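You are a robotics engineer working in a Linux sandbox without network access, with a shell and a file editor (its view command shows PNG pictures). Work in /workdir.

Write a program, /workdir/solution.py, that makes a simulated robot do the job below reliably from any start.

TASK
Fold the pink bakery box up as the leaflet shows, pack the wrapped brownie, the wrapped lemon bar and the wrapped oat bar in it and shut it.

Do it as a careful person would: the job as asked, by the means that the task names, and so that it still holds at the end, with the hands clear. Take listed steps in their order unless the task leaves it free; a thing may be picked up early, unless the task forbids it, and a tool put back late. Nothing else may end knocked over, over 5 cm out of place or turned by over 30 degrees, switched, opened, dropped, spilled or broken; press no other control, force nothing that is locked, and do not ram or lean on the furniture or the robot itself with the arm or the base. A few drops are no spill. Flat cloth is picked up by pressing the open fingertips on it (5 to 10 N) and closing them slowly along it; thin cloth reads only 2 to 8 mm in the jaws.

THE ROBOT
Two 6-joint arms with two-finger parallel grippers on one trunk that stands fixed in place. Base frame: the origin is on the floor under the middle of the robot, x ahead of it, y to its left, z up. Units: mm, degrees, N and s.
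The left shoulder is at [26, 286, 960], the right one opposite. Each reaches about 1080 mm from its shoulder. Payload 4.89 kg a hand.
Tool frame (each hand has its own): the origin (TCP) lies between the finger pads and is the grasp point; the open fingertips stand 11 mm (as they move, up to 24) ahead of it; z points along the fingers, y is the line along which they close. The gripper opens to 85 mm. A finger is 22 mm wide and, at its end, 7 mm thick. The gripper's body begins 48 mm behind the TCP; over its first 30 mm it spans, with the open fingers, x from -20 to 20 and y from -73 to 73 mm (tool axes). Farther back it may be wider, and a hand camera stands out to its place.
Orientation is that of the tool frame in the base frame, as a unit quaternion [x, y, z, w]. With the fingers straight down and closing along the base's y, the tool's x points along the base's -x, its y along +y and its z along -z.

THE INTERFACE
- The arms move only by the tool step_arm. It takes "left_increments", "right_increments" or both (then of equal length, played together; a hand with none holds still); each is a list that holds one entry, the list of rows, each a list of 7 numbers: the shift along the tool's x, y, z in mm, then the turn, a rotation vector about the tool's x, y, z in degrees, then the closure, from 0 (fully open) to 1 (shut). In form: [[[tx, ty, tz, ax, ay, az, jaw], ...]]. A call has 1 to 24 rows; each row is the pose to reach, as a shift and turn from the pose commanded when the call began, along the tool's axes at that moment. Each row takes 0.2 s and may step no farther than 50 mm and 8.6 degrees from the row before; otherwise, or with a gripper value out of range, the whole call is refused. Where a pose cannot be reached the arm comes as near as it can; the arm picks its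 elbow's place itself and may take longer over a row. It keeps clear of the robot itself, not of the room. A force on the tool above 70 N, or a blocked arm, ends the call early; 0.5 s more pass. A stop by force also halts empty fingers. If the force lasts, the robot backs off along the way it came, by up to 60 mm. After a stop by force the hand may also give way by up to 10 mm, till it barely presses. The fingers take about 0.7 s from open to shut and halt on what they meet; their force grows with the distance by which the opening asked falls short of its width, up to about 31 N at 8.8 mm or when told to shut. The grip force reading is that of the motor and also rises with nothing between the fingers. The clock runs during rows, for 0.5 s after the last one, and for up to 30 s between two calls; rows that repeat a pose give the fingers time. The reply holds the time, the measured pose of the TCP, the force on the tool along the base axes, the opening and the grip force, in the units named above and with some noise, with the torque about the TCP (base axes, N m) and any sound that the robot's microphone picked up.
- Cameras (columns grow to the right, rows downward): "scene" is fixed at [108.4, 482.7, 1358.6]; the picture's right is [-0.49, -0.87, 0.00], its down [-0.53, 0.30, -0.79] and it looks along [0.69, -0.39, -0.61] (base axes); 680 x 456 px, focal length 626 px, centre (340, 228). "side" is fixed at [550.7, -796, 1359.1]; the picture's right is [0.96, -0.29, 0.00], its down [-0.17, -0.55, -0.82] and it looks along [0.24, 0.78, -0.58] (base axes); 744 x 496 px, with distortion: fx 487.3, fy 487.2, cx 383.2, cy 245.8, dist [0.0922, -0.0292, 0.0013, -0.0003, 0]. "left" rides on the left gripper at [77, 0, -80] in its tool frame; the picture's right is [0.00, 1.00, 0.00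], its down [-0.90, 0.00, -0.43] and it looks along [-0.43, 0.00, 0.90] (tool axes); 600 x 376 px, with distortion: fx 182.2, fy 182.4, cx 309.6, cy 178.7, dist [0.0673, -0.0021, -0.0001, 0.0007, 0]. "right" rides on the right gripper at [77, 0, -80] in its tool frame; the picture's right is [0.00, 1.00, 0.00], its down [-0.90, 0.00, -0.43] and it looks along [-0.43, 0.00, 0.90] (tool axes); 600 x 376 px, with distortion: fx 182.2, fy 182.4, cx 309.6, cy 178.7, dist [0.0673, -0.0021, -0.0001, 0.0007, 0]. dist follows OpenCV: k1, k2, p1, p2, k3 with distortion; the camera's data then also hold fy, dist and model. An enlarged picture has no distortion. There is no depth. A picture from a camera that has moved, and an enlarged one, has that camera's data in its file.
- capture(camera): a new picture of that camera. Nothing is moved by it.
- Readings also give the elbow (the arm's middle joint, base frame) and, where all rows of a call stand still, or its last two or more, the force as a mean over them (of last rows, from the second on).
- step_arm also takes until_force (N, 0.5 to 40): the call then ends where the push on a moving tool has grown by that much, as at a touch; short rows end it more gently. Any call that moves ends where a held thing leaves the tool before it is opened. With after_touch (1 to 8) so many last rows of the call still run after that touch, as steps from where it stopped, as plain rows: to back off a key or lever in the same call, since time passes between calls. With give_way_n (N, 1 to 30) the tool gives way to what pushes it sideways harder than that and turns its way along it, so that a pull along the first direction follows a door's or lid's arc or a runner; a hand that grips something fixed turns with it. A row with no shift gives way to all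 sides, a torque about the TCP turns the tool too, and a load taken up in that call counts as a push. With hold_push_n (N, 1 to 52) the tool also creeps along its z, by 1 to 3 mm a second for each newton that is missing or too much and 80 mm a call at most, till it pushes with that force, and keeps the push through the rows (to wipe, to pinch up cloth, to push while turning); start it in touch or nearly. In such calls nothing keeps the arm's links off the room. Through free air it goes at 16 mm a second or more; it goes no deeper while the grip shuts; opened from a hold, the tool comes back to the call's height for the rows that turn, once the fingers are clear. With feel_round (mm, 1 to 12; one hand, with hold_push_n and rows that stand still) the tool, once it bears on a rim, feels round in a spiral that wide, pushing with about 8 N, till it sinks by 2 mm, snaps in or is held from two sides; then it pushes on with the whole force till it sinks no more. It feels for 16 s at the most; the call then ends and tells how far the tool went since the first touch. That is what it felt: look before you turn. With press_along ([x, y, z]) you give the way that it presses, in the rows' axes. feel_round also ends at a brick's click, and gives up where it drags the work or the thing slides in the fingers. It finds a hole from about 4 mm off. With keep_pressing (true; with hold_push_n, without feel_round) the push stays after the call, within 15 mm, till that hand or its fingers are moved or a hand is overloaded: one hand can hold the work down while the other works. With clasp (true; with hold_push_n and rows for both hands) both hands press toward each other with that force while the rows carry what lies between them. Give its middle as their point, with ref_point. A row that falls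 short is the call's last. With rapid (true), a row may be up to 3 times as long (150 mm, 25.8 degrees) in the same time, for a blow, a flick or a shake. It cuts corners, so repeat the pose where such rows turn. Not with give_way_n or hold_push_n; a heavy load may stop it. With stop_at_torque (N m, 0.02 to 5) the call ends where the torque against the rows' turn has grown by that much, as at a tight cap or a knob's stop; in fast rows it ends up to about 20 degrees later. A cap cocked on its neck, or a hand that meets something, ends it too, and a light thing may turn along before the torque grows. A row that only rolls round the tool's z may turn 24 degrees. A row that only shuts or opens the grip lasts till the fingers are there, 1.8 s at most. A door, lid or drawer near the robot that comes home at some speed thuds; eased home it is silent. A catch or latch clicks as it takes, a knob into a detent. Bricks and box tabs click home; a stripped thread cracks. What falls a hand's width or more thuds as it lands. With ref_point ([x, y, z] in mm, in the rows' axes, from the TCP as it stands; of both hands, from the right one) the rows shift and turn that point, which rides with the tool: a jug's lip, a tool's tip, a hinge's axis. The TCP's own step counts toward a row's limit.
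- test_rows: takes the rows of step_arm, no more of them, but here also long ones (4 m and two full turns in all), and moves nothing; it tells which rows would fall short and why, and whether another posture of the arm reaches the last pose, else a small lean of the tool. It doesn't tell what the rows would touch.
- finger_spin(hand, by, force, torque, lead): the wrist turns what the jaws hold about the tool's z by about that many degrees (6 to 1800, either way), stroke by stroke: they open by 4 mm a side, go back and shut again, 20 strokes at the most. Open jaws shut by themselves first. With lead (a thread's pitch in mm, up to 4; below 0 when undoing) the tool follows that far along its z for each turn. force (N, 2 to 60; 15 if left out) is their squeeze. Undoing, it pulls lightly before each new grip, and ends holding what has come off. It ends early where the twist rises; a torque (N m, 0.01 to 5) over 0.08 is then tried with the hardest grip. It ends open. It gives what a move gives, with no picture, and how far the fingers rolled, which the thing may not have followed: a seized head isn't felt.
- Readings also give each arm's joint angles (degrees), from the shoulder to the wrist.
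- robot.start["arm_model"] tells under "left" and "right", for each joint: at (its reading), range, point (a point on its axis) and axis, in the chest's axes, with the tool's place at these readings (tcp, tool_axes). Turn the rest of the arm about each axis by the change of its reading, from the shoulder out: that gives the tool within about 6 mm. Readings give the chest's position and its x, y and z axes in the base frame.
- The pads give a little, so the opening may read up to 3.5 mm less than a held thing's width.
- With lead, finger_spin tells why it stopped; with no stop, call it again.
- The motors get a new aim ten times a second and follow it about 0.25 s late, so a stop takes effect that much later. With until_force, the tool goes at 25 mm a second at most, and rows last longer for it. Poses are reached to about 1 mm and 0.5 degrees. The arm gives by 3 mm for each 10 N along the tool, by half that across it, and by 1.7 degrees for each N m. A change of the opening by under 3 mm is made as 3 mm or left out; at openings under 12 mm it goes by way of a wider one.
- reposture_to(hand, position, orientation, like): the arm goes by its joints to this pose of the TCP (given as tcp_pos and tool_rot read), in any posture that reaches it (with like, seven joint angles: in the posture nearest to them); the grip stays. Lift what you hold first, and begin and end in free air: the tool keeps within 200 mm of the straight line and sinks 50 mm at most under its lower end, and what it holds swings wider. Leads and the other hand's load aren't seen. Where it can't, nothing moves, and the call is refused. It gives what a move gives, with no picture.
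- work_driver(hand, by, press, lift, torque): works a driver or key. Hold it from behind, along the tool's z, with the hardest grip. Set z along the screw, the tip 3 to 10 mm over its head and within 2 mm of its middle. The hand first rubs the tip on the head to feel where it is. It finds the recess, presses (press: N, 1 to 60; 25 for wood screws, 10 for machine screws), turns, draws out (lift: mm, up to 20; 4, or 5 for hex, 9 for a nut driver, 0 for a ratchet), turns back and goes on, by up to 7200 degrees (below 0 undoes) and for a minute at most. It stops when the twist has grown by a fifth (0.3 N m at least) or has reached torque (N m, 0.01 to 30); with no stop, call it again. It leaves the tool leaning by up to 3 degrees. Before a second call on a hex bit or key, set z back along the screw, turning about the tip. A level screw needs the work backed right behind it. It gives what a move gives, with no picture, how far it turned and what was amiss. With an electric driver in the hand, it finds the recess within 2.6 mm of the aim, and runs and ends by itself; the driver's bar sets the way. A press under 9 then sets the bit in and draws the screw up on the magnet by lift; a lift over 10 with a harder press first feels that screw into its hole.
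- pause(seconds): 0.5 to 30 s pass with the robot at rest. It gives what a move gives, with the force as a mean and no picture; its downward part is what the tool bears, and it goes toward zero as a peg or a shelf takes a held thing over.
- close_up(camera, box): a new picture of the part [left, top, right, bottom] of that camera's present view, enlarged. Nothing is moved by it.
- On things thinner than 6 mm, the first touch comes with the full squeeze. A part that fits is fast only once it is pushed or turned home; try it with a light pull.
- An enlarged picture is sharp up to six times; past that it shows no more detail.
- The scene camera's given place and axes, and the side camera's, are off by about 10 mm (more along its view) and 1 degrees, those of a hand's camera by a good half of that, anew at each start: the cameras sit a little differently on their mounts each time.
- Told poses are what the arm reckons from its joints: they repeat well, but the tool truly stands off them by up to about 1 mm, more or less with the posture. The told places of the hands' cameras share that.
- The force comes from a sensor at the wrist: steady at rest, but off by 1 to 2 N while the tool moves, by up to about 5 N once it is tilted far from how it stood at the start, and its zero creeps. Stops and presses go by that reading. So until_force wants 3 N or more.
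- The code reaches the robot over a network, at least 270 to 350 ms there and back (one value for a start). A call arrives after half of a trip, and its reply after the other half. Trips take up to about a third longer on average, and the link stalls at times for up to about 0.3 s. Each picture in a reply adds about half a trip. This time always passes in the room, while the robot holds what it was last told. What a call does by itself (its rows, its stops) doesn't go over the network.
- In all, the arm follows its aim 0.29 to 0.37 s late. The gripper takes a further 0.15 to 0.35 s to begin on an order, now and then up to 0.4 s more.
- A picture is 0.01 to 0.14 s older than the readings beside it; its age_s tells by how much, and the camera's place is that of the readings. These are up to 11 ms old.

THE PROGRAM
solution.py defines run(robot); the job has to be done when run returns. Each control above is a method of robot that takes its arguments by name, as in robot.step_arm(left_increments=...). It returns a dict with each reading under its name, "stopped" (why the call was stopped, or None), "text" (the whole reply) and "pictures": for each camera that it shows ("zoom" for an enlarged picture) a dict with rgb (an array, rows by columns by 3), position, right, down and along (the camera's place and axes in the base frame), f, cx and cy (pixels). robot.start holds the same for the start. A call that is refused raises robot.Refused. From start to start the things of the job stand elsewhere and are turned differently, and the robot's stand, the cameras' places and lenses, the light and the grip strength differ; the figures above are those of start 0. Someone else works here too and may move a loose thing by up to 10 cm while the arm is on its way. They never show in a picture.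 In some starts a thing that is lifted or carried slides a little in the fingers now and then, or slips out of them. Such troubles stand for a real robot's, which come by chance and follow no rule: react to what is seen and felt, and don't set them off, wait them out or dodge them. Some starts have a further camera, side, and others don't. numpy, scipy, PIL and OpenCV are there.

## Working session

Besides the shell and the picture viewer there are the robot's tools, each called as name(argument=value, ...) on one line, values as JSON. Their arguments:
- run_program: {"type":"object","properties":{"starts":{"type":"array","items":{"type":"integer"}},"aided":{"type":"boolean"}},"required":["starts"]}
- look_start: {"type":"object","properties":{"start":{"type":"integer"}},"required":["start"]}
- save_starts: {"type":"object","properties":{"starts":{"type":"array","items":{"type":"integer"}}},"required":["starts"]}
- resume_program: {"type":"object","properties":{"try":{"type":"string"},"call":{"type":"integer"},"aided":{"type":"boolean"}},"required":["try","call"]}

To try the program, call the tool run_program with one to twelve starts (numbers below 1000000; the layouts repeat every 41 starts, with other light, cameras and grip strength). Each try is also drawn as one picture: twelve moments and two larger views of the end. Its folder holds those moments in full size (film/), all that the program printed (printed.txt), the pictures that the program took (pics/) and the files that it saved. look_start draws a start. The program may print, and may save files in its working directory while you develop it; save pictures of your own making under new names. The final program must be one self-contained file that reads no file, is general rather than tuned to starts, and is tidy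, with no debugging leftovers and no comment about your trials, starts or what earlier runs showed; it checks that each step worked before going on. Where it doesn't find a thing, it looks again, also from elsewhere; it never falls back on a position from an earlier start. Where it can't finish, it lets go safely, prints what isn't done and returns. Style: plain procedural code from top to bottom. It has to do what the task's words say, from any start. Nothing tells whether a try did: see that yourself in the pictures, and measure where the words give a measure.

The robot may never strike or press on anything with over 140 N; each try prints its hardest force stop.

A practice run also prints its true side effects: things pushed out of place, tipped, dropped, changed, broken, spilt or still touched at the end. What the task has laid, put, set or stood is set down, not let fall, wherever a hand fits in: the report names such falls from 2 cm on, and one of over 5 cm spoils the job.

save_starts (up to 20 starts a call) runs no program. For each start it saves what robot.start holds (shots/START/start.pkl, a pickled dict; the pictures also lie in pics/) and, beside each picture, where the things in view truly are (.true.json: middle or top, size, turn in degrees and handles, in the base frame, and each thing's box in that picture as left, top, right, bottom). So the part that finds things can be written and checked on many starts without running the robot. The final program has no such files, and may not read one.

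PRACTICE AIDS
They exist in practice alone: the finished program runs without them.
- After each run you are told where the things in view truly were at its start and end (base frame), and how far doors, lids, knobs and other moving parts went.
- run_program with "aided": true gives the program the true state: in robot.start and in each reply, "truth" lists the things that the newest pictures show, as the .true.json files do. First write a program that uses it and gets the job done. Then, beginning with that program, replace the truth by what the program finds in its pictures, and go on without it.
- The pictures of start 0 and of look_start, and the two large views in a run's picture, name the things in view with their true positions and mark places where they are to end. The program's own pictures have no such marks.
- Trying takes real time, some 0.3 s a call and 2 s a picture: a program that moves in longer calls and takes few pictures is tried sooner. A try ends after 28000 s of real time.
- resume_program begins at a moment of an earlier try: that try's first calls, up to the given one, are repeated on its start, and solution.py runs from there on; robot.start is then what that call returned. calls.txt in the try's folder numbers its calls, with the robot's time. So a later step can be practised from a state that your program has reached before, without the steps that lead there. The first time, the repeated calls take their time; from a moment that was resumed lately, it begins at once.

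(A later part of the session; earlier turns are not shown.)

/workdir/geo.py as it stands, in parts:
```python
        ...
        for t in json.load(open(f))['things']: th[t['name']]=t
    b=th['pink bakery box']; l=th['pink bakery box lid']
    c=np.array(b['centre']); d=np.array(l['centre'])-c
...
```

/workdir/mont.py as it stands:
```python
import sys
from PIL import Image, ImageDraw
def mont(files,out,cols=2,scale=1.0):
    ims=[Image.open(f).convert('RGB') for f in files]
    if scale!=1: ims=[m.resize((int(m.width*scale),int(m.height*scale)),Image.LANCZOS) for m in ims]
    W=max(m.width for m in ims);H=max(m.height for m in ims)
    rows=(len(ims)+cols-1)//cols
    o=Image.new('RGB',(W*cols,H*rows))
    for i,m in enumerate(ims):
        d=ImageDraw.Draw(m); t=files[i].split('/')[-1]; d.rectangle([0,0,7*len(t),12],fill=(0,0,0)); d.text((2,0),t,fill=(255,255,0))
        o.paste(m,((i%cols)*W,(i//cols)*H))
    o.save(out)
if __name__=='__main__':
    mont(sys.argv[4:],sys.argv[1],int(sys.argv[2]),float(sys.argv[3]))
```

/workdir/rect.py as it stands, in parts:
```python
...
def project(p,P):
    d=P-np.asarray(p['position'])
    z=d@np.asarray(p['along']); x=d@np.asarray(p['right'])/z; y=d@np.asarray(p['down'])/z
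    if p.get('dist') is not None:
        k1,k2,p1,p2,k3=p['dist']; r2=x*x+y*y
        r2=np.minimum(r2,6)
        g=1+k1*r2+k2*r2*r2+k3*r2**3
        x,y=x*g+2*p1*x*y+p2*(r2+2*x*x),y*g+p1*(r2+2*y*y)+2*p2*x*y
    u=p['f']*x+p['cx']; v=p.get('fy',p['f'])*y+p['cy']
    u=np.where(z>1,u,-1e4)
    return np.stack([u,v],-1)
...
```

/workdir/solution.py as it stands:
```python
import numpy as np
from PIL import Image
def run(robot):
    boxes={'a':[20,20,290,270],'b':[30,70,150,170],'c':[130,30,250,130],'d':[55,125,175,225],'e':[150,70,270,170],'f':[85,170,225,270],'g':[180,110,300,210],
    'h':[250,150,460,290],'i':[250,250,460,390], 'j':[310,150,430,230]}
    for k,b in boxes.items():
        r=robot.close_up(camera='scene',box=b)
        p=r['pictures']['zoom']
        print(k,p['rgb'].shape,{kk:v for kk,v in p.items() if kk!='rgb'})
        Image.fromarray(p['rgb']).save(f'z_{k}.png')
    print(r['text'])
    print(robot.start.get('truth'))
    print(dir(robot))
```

View /workdir/pics/tops0.png

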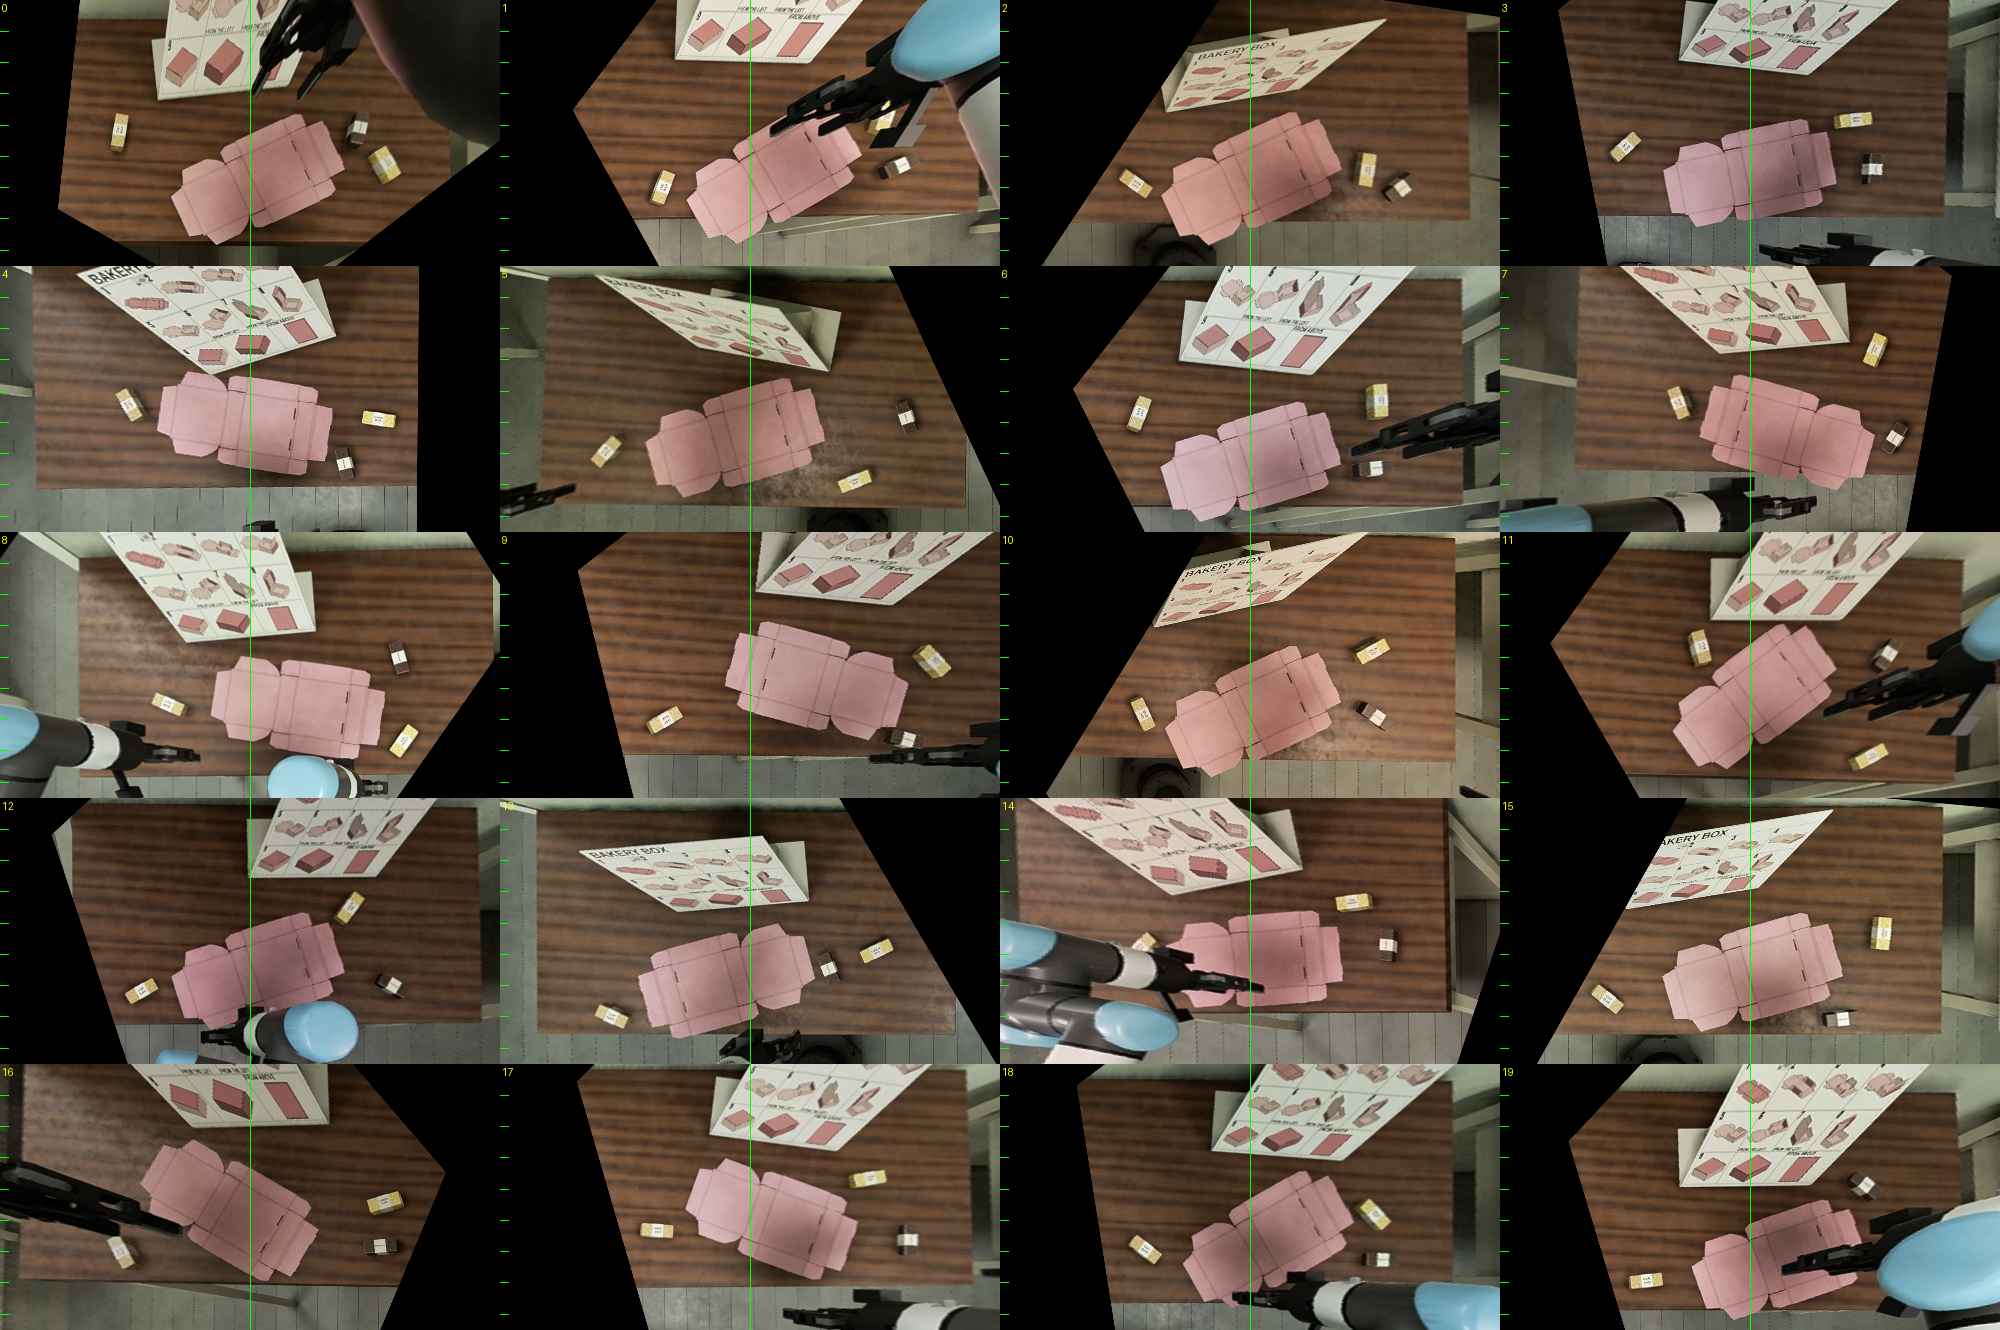

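View /workdir/pics/tops1.png

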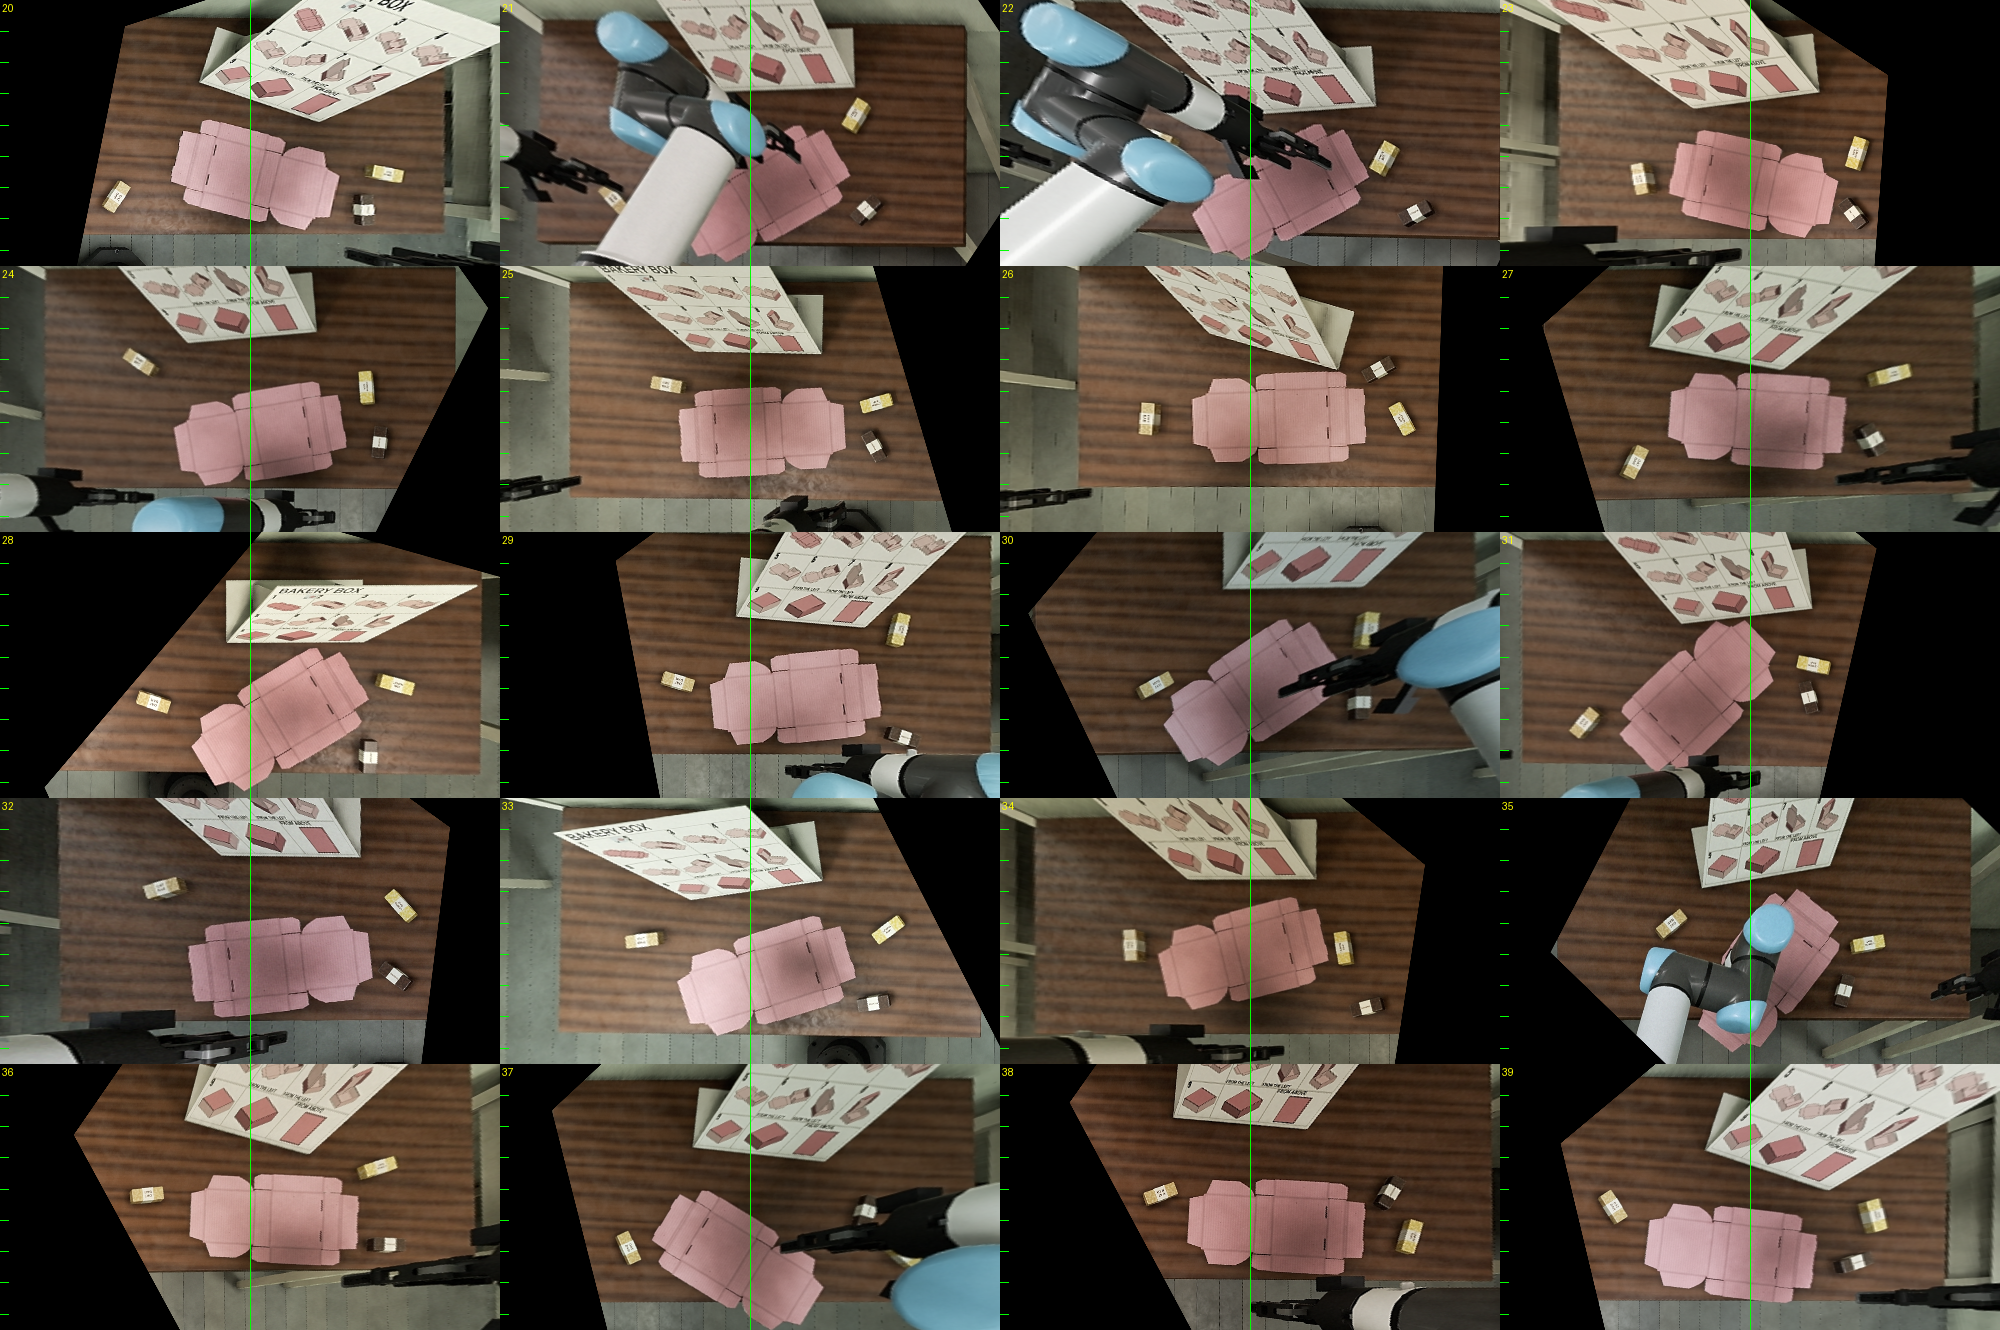

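```bash
cd /workdir; mkdir -p dev; cat > dev/lib.py <<'EOF'
import time
import numpy as np
import cv2
from PIL import Image
from scipy.spatial.transform import Rotation as Rot

HANDS=('left','right')
S={}
def V(*a): return np.array(a,float)
def unit(v): v=np.asarray(v,float); return v/np.linalg.norm(v)
def rot(axis,deg): return Rot.from_rotvec(unit(axis)*np.radians(deg)).as_matrix()
X,Y,Z=V(1,0,0),V(0,1,0),V(0,0,1)
def frame(z,x):
    z=unit(z); x=unit(np.asarray(x,float)-z*np.dot(x,z)); return np.column_stack([x,np.cross(z,x),z])
def meas(h,r=None):
    r=r or S['last']
    return np.array(r[h+'_tcp_pos'],float),Rot.from_quat(r[h+'_tool_rot']).as_matrix()
def force(h): return np.array(S['last'][h+'_contact_force'],float)
def init(robot):
    S['robot']=robot; S['last']=dict(robot.start); S['n']=0
    S['truth']={}
    note(robot.start)
    for h in HANDS:
        p,R=meas(h); S[h]=[p,R,float(np.clip(1-robot.start[h+'_finger_gap']/85.,0,1))]
        if S[h][2]>0.97: S[h][2]=1.0
def note(r):
    S['last'].update({k:v for k,v in r.items() if k!='pictures'})
    for t in r.get('truth') or []: S['truth'][t['name'].replace('pink bakery box ','')]=t
def sync(h):
    S[h][0],S[h][1]=meas(h)
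def interp(a,b,t):
    rv=Rot.from_matrix(a[1].T@b[1]).as_rotvec()
    return [a[0]+(b[0]-a[0])*t,a[1]@Rot.from_rotvec(rv*t).as_matrix(),a[2]+(b[2]-a[2])*t]
def ang(Ra,Rb): return np.degrees(np.linalg.norm(Rot.from_matrix(Ra.T@Rb).as_rotvec()))
def dense(paths,mm,deg):
    cur={h:S[h] for h in paths}; out={h:[] for h in paths}
    for i in range(max(len(p) for p in paths.values())):
        nxt={}
        for h,p in paths.items():
            w=p[min(i,len(p)-1)]
            nxt[h]=[cur[h][k] if w[k] is None else w[k] for k in range(3)]
        n=max(max(np.linalg.norm(nxt[h][0]-cur[h][0])/mm,ang(nxt[h][1],cur[h][1])/deg) for h in paths)
        n=max(1,int(np.ceil(n-1e-6)))
        for h in paths:
            for k in range(1,n+1):
                q=interp(cur[h],nxt[h],k/n); q[2]=nxt[h][2]; out[h].append(q)
        cur=nxt
    return out
def rows_of(h,poses):
    p0,R0,_=S[h]
    return [[float(v) for v in np.r_[R0.T@(p-p0),np.degrees(Rot.from_matrix(R0.T@R).as_rotvec()),j]] for p,R,j in poses]
def go(mm=40,deg=8,left=None,right=None,quiet=False,**kw):
    paths={h:p for h,p in (('left',left),('right',right)) if p}
    d=dense(paths,mm,deg); n=len(next(iter(d.values())))
    for i in range(0,n,24):
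        args={h+'_increments':[rows_of(h,d[h][i:i+24])] for h in d}
        r=S['robot'].step_arm(**args,**kw); note(r); S['reply']=r
        for h in d: S[h]=list(d[h][i:i+24][-1])
        if not quiet: report(d,r)
        if r['stopped'] or 'hold_push_n' in kw or 'give_way_n' in kw:
            for h in d: sync(h)
        if r['stopped']: return r['stopped']
    return None
def extra(r):
    return ' | '.join(l for l in r['text'].split('\n') if not l.startswith(('time','left_','right_','chest')))
def report(hs,r):
    s=f"[{S['robot']._n} t={r['time']:.1f}]"
    for h in hs:
        p,R=meas(h)
        s+=f" {h[0].upper()} p={np.round(p,1).tolist()} e={np.round(p-S[h][0],1).tolist()}/{ang(R,S[h][1]):.1f} F={r[h+'_contact_force']} g={r[h+'_finger_gap']}"
    print(s,extra(r))
def snap(name,cam='scene',at=None,size=350):
    rb=S['robot']
    if at is None:
        r=rb.capture(camera=cam); p=r['pictures'][cam]
    else:
        c=rb.start['pictures'].get(cam) or S['cams'][cam]; d=np.asarray(at)-c['position']; z=d@c['along']
        u=c['cx']+c['f']*(d@c['right'])/z; v=c['cy']+c['f']*(d@c['down'])/z; w=size/2*c['f']/z
        H,W=c['rgb'].shape[:2]
        r=rb.close_up(camera=cam,box=[int(max(0,u-w)),int(max(0,v-w*.67)),int(min(W,u+w)),int(min(H,v+w*.67))]); p=r['pictures']['zoom']
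    note(r); S['n']+=1
    Image.fromarray(p['rgb']).save(f"s{S['n']:02d}_{name}.png")
    return p
def angles():
    return {k:t['now'] for k,t in S['truth'].items() if 'now' in t and abs(t['now'])>0.4}
def true_box():
    b=S['truth']['pink bakery box']; c=np.array(b['centre'],float); c[2]=740
    a=b['yaw']
    if 'lid' in S['truth'] and abs(S['truth']['lid']['pivot'][2]-741)<2:
        d=np.array(S['truth']['lid']['pivot'])-c; a=np.degrees(np.arctan2(d[1],d[0]))-90
    return c,rot(Z,a)
EOF
cat > mk.sh <<'EOF'
#!/bin/bash
cd /workdir; cat "$@" > solution.py; python3 -m py_compile solution.py
EOF
chmod +x mk.sh
cat > dev/e1.py <<'EOF'
def run(robot):
    init(robot)
    c,B=true_box(); print(c,B)
    t0=time.time()
    Rd=frame(-Z,-X)
    go(left=[(V(600,350,1000),Rd,0)],right=[(V(680,-400,900),Rd,1)])
    print(S['reply'].keys(), S['reply']['pictures'].keys()); print(S['reply']['text'])
    snap('grip','side',V(680,-400,960),500)
    snap('grip','side',V(680,-400,900),150)
    snap('grip','scene',V(680,-400,900),150)
    snap('grip','scene',V(680,-400,960),500)
    go(right=[(V(680,-400,780),Rd,1)])
    go(right=[(V(680,-400,750),Rd,1)],mm=2,until_force=4)
    r=robot.pause(seconds=1); note(r); report(['right'],r)
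    snap('touch','side',V(680,-400,760),120)
    go(right=[(V(680,-400,790),Rd,0)])
    go(right=[(V(680,-400,790),Rd,0)]*3)
    go(right=[(V(680,-400,740),Rd,0)],mm=2,until_force=4)
    r=robot.pause(seconds=1); note(r); report(['right'],r)
    snap('touch','side',V(680,-400,790),250)
    snap('touch','scene',V(680,-400,790),250)
    go(right=[(V(680,-400,800),Rd,0)])
    go(right=[(c+V(20,0,150),Rd,0)])
    snap('top','right')
    go(right=[(c+V(20,180,150),Rd,0)])
    snap('top','right')
    print(time.time()-t0)
EOF
./mk.sh dev/lib.py dev/e1.py
```

```text
(no output)
```

run_program(starts=[14], aided=true)

```text
start 14: the program ran to its end; ended at 32 s after 20 calls; force stops 0; side effects: none; picture: runs/004_start14/film.png
truly, at the start (base frame, mm): pink bakery box middle [758.0, -124.0, 741.0], turned 4.0 degrees; wrapped brownie middle [796.0, -482.0, 749.0], turned -5.0 degrees; pink bakery box inside top [758.0, -122.0, 743.0], turned 4.0 degrees; wrapped lemon bar middle [932.0, -378.0, 749.0], turned 97.0 degrees; wrapped oat bar middle [790.0, 288.0, 749.0], turned 134.0 degrees; pink bakery box left lid wing middle [633.0, 92.0, 741.0], turned to 0.0 degrees (shut 90.0, open 0.0); pink bakery box lid middle [741.0, 97.0, 741.0], turned to 0.0 degrees (shut 90.0, open 0.0); pink bakery box left back ear middle [632.0, -21.0, 741.0], turned to 0.0 degrees (shut 90.0, open 0.0); pink bakery box lid flap middle [733.0, 200.0, 741.0], turned to 0.0 degrees (shut 90.0, open 0.0); pink bakery box back wall middle [749.0, -11.0, 741.0], turned to -0.0 degrees (shut 90.0, open 0.0); pink bakery box left front ear middle [649.0, -245.0, 741.0], turned to -0.0 degrees (shut 90.0, open 0.0); pink bakery box right lid wing middle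 [848.0, 108.0, 741.0], turned to 0.0 degrees (shut 90.0, open 0.0); pink bakery box inner wall middle [772.0, -296.0, 741.0], turned to -0.0 degrees (shut 90.0, open 0.0); pink bakery box left side middle [640.0, -133.0, 741.0], turned to 0.0 degrees (shut 90.0, open 0.0); pink bakery box wall top middle [769.0, -267.0, 741.0], turned to -0.0 degrees (shut 90.0, open 0.0); pink bakery box right back ear middle [867.0, -3.0, 741.0], turned to 0.0 degrees (shut 90.0, open 0.0)
truly, at the end (base frame, mm): pink bakery box middle [758.0, -124.0, 741.0], turned 4.0 degrees; wrapped brownie middle [796.0, -482.0, 749.0], turned -5.0 degrees; pink bakery box inside top [758.0, -122.0, 743.0], turned 4.0 degrees; wrapped lemon bar middle [932.0, -378.0, 749.0], turned 97.0 degrees; wrapped oat bar middle [790.0, 288.0, 749.0], turned 134.0 degrees; pink bakery box lid middle [741.0, 97.0, 741.0], turned to 0.0 degrees (shut 90.0, open 0.0); pink bakery box back wall middle [749.0, -11.0, 741.0], turned to -0.0 degrees (shut 90.0, open 0.0); pink bakery box right lid wing middle [848.0, 108.0, 741.0], turned to 0.0 degrees (shut 90.0, open 0.0); pink bakery box right back ear middle [867.0, -3.0, 741.0], turned to 0.0 degrees (shut 90.0, open 0.0); pink bakery box left lid wing middle [633.0, 92.0, 741.0], turned to 0.0 degrees (shut 90.0, open 0.0); pink bakery box lid flap middle [733.0, 200.0, 741.0], turned to 0.0 degrees (shut 90.0, open 0.0); pink bakery box left back ear middle [632.0, -21.0, 741.0], turned to 0.0 degrees (shut 90.0, open 0.0); pink bakery box right side middle [876.0, -115.0, 741.0], turned to 0.0 degrees (shut 90.0, open 0.0); pink bakery box left side middle [640.0, -133.0, 741.0], turned to 0.0 degrees (shut 90.0, open 0.0); leaflet middle [1094.0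, 16.0, 873.0], turned -79.0 degrees; pink bakery box front wall middle [767.0, -237.0, 741.0], turned to -0.0 degrees (shut 90.0, open 0.0)
truly, parts that move: pink bakery box left lid wing turns from 90 (shut) to 0 (open) degrees: 0 at the start, 0 to 0 on the way, 0 at the end; pink bakery box lid turns from 90 (shut) to 0 (open) degrees: 0 at the start, 0 to 0 on the way, 0 at the end; pink bakery box left back ear turns from 90 (shut) to 0 (open) degrees: 0 at the start, 0 to 0 on the way, 0 at the end; pink bakery box lid flap turns from 90 (shut) to 0 (open) degrees: 0 at the start, 0 to 0 on the way, 0 at the end; pink bakery box back wall turns from 90 (shut) to 0 (open) degrees: -0 at the start, -0 to -0 on the way, -0 at the end; pink bakery box left front ear turns from 90 (shut) to 0 (open) degrees: -0 at the start, -0 to -0 on the way, -0 at the end; pink bakery box right lid wing turns from 90 (shut) to 0 (open) degrees: 0 at the start, 0 to 0 on the way, 0 at the end; pink bakery box inner wall turns from 90 (shut) to 0 (open) degrees: -0 at the start, -0 to -0 on the way, -0 at the end
.001]
left_contact_force: [0.1, -0.1, -0.2]
left_torque: [0.02, 0.0, 0.01]
left_finger_gap: 85.1
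left_grasp_force: 0.0
left_joint angles: [-6.9, 8.2, 0.0, 102.6, 110.8, 89.9, -6.9]
left_elbow: [121.0, 419.9, 1380.8]
right_tcp_pos: [680.1, -399.6, 899.5]
right_tool_rot: [-0.001, 1.0, -0.002, -0.001]
right_contact_force: [0.0, 0.3, 0.8]
right_torque: [-0.06, 0.01, 0.03]
right_finger_gap: 0.0
right_grasp_force: 29.4
right_joint angles: [-10.5, 24.0, 0.0, 97.8, 121.7, 90.2, -10.6]
right_elbow: [230.8, -444.9, 1348.1]
left joints allow a turn about the tool's z of: [160.0, -180.0]
right joints allow a turn about the tool's z of: [180.0, -160.0]
chest position: [0.1, -0.1, 960.1]
chest axes: [[1.0, 0.0001, 0.0], [-0.0001, 1.0, 0.0001], [0.0, -0.0001, 1.0]]
[7 t=6.9] R p=[680.1, -399.7, 779.9] e=[0.1, 0.3, -0.1]/0.3 F=[-0.4, 0.4, 0.1] g=0.0 right joints allow a turn about the tool's z of: [180.0, -160.0]
[8 t=9.8] R p=[679.8, -399.5, 764.1] e=[-0.2, 0.5, 14.1]/0.3 F=[0.0, 0.8, 0.0] g=0.0 right joints allow a turn about the tool's z of: [180.0, -160.0] | stopped in row 10 (right hand): the force on the tool changed by as much as was asked; the commanded pose now lies on the row's line, as far along as the tool got
[9 t=11.7] R p=[679.9, -399.5, 764.1] e=[0.1, 0.0, 0.0]/0.0 F=[0.3, -0.2, -0.7] g=0.0 
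[11 t=14.2] R p=[680.1, -399.9, 790.1] e=[0.1, 0.1, 0.1]/0.5 F=[0.9, 0.9, -0.3] g=84.8 right joints allow a turn about the tool's z of: [180.0, -160.0]
[12 t=15.8] R p=[680.0, -399.9, 790.0] e=[0.0, 0.1, 0.0]/0.5 F=[0.7, 0.9, -0.3] g=84.8 right joints allow a turn about the tool's z of: [180.0, -160.0]
[13 t=21.1] R p=[680.0, -399.7, 751.2] e=[0.0, 0.3, 9.2]/0.3 F=[0.4, 0.0, 1.7] g=84.8 right joints allow a turn about the tool's z of: [180.0, -160.0] | stopped in row 22 (right hand): the force on the tool changed by as much as was asked; the commanded pose now lies on the row's line, as far along as the tool got
[14 t=23.0] R p=[679.9, -399.7, 751.3] e=[-0.1, 0.0, 0.1]/0.2 F=[0.4, 0.3, 1.7] g=84.8 
[17 t=25.7] R p=[680.0, -400.2, 799.3] e=[0.0, -0.2, -0.7]/0.2 F=[1.1, -0.3, 0.4] g=84.8 right joints allow a turn about the tool's z of: [180.0, -160.0]
[18 t=28.3] R p=[778.2, -123.8, 889.4] e=[0.2, 0.2, -0.6]/0.4 F=[0.5, 0.8, 0.1] g=84.8 right joints allow a turn about the tool's z of: [160.0, -180.0]
[20 t=30.9] R p=[777.7, 55.8, 889.6] e=[-0.3, -0.2, -0.4]/0.3 F=[-0.3, -0.3, -0.1] g=84.8 right joints allow a turn about the tool's z of: [150.0, -200.0]
45.09768605232239
```

```bash
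cd /workdir; head -12 runs/004_start14/printed.txt; ls runs/004_start14 runs/004_start14/pics;  python3 mont.py pics/m.png 3 1.0 runs/004_start14/s*.png
```

```text
[ 758. -124.  740.] [[ 0.99688332 -0.07889005  0.        ]
 [ 0.07889005  0.99688332  0.        ]
 [ 0.          0.          1.        ]]
[2 t=2.4] L p=[599.5, 350.4, 999.6] e=[-0.5, 0.4, -0.4]/0.2 F=[0.1, -0.1, -0.2] g=85.1 R p=[680.1, -399.6, 899.5] e=[0.1, 0.4, -0.5]/0.3 F=[0.0, 0.3, 0.8] g=0.0 left joints allow a turn about the tool's z of: [160.0, -180.0] | right joints allow a turn about the tool's z of: [180.0, -160.0]
dict_keys(['stopped', 'text', 'time', 'left_tcp_pos', 'left_tool_rot', 'left_contact_force', 'left_torque', 'left_finger_gap', 'left_grasp_force', 'left_joint angles', 'left_elbow', 'right_tcp_pos', 'right_tool_rot', 'right_contact_force', 'right_torque', 'right_finger_gap', 'right_grasp_force', 'right_joint angles', 'right_elbow', "left joints allow a turn about the tool's z of", "right joints allow a turn about the tool's z of", 'chest position', 'chest axes', 'truth', 'pictures']) dict_keys([])
time: 2.4
left_tcp_pos: [599.5, 350.4, 999.6]
left_tool_rot: [0.0, 1.0, -0.001, 0.001]
left_contact_force: [0.1, -0.1, -0.2]
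left_torque: [0.02, 0.0, 0.01]
left_finger_gap: 85.1
left_grasp_force: 0.0
runs/004_start14:
calls.txt
film
film.png
pics
printed.txt
s01_grip.png
s02_grip.png
s03_grip.png
s04_grip.png
s05_touch.png
s06_touch.png
s07_touch.png
s08_top.png
s09_top.png
solution.py

runs/004_start14/pics:
000_left.json
000_left.png
000_right.json
000_right.png
000_scene.json
000_scene.png
000_side.json
000_side.png
002_zoom.json
002_zoom.png
003_zoom.json
003_zoom.png
004_zoom.json
004_zoom.png
005_zoom.json
005_zoom.png
011_zoom.json
011_zoom.png
017_zoom.json
017_zoom.png
018_zoom.json
018_zoom.png
022_right.json
022_right.png
024_right.json
024_right.png
```

View /workdir/pics/m.png

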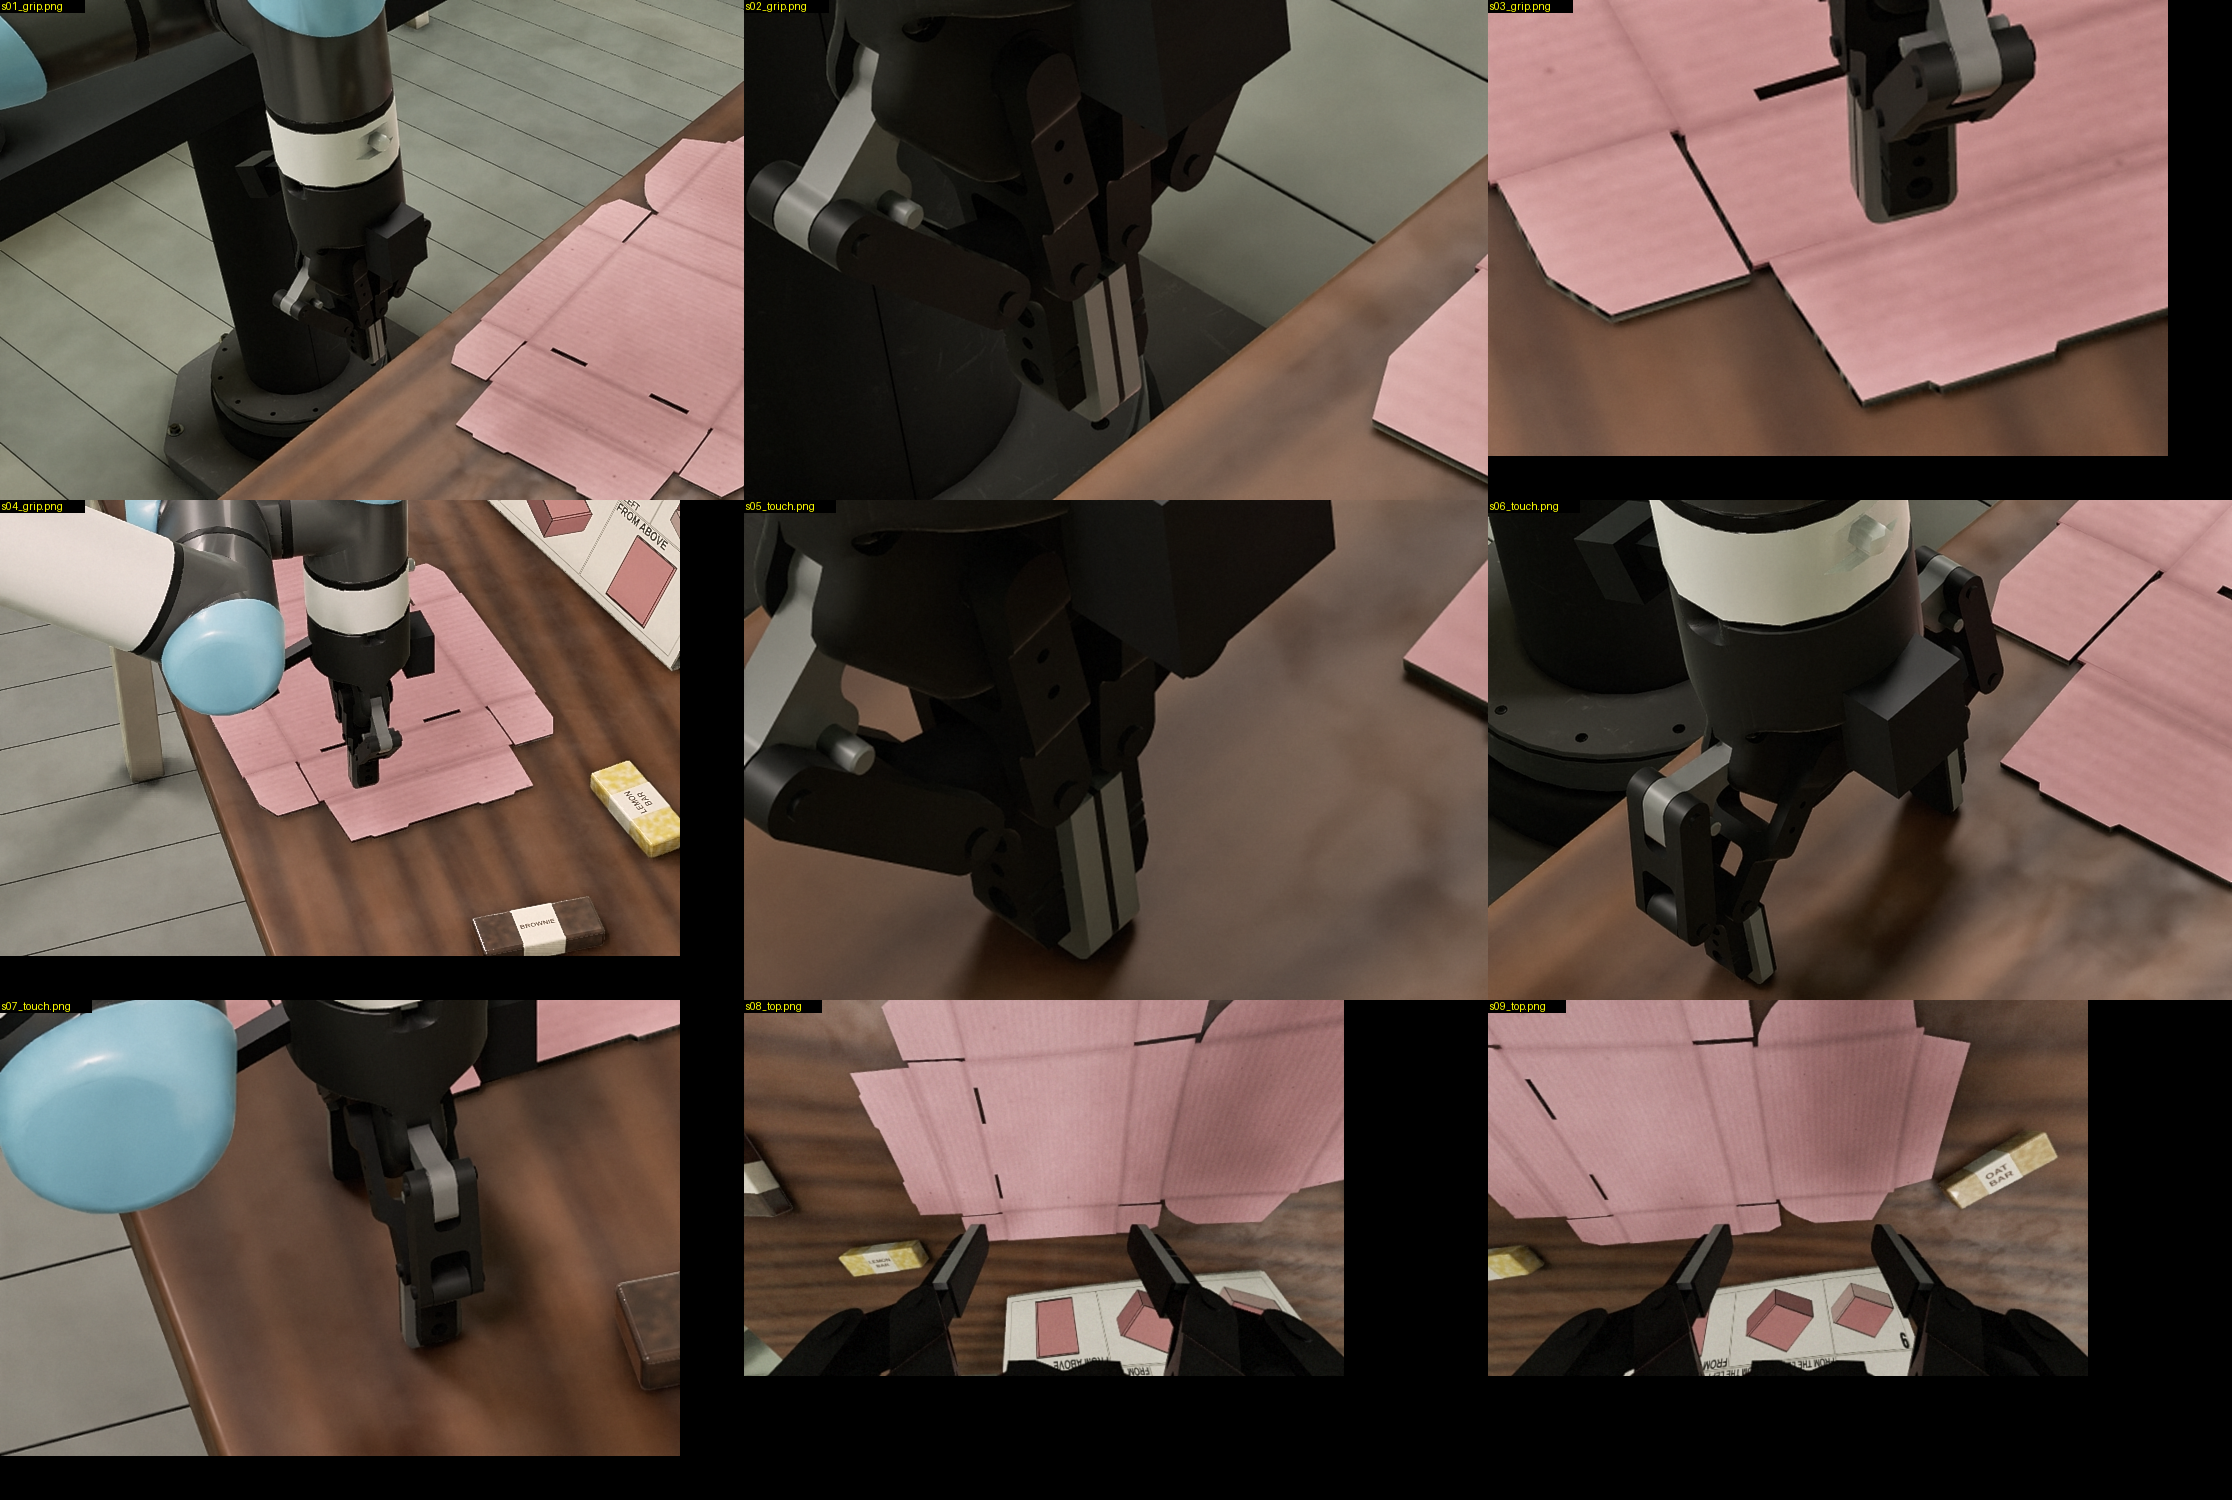

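```bash
cd /workdir; python3 - <<'EOF'
import re
s=open('dev/lib.py').read()
s=s.replace("""if not l.startswith(('time','left_','right_','chest')))""","""if not l.startswith(('time','left_','right_','chest','left joints','right joints')))""")
s=s.replace("    print(s,extra(r))","    print(s,extra(r),angles() if S['truth'] else '')")
s+='''
def tipoff(j): return 24.1 if j>0.9 else 11.3
def T(tip,R,j=1.0): return (np.asarray(tip,float)-R[:,2]*tipoff(j),R,j)
def tip(h): p,R=meas(h); return p+R[:,2]*tipoff(S[h][2])
def wait(s=0.5,hs=HANDS):
    r=S['robot'].pause(seconds=s); note(r); report(hs,r)
'''
open('dev/lib.py','w').write(s)
EOF
cat > dev/e2.py <<'EOF'
def run(robot):
    init(robot)
    c,B=true_box(); print(c,B)
    W=lambda u,v,z: c+B@V(u,v,z)
    Rd=B@frame(-Z,-X)
    Rl=B@rot(X,-30)@frame(-Z,-X)
    go(left=[T(W(30,60,120),Rl)],right=[T(W(-170,-40,120),Rd)])
    go(left=[T(W(30,60,15),Rl)],right=[T(W(-165,-40,10),Rd)])
    go(left=[T(W(30,60,-5),Rl)],mm=2,until_force=4)
    go(left=[(None,None,1)]*5,hold_push_n=15,keep_pressing=True)
    snap('hold','side',W(-60,0,50),450)
    go(right=[T(W(-165,-40,-5),Rd)],mm=2,until_force=4)
    z0=tip('right')[2]-740; print('z0',z0)
    go(right=[T(W(-165,-40,z0+0.6),Rd)])
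    go(right=[T(W(-150,-40,z0+0.6),Rd)],mm=1,until_force=4)
    wait(.5)
    e=B.T@(tip('right')-c); print('edge',e)
    u0=e[0]
    for a0,a1 in ((0,10),(10,20),(20,30),(30,45),(45,60)):
        go(right=[T(W(u0+0.7+53.3*(1-np.cos(np.radians(a))),-40,z0+0.6+53.3*np.sin(np.radians(a))*(1 if a<30 else 1-(a-30)/100)),Rd) for a in np.linspace(a0,a1,6)[1:]])
    snap('lift','side',W(-100,-40,30),300)
    for u in (-120,-110,-102.5):
        go(right=[T(W(u,-40,30),Rd)],mm=4)
        wait(.5)
    go(right=[T(W(-170,-40,30),Rd)],mm=6)
    wait(1);wait(5)
    snap('rel','side',W(-100,-40,30),300)
    print(S['truth'])
EOF
./mk.sh dev/lib.py dev/e2.py
```

```text
(no output)
```

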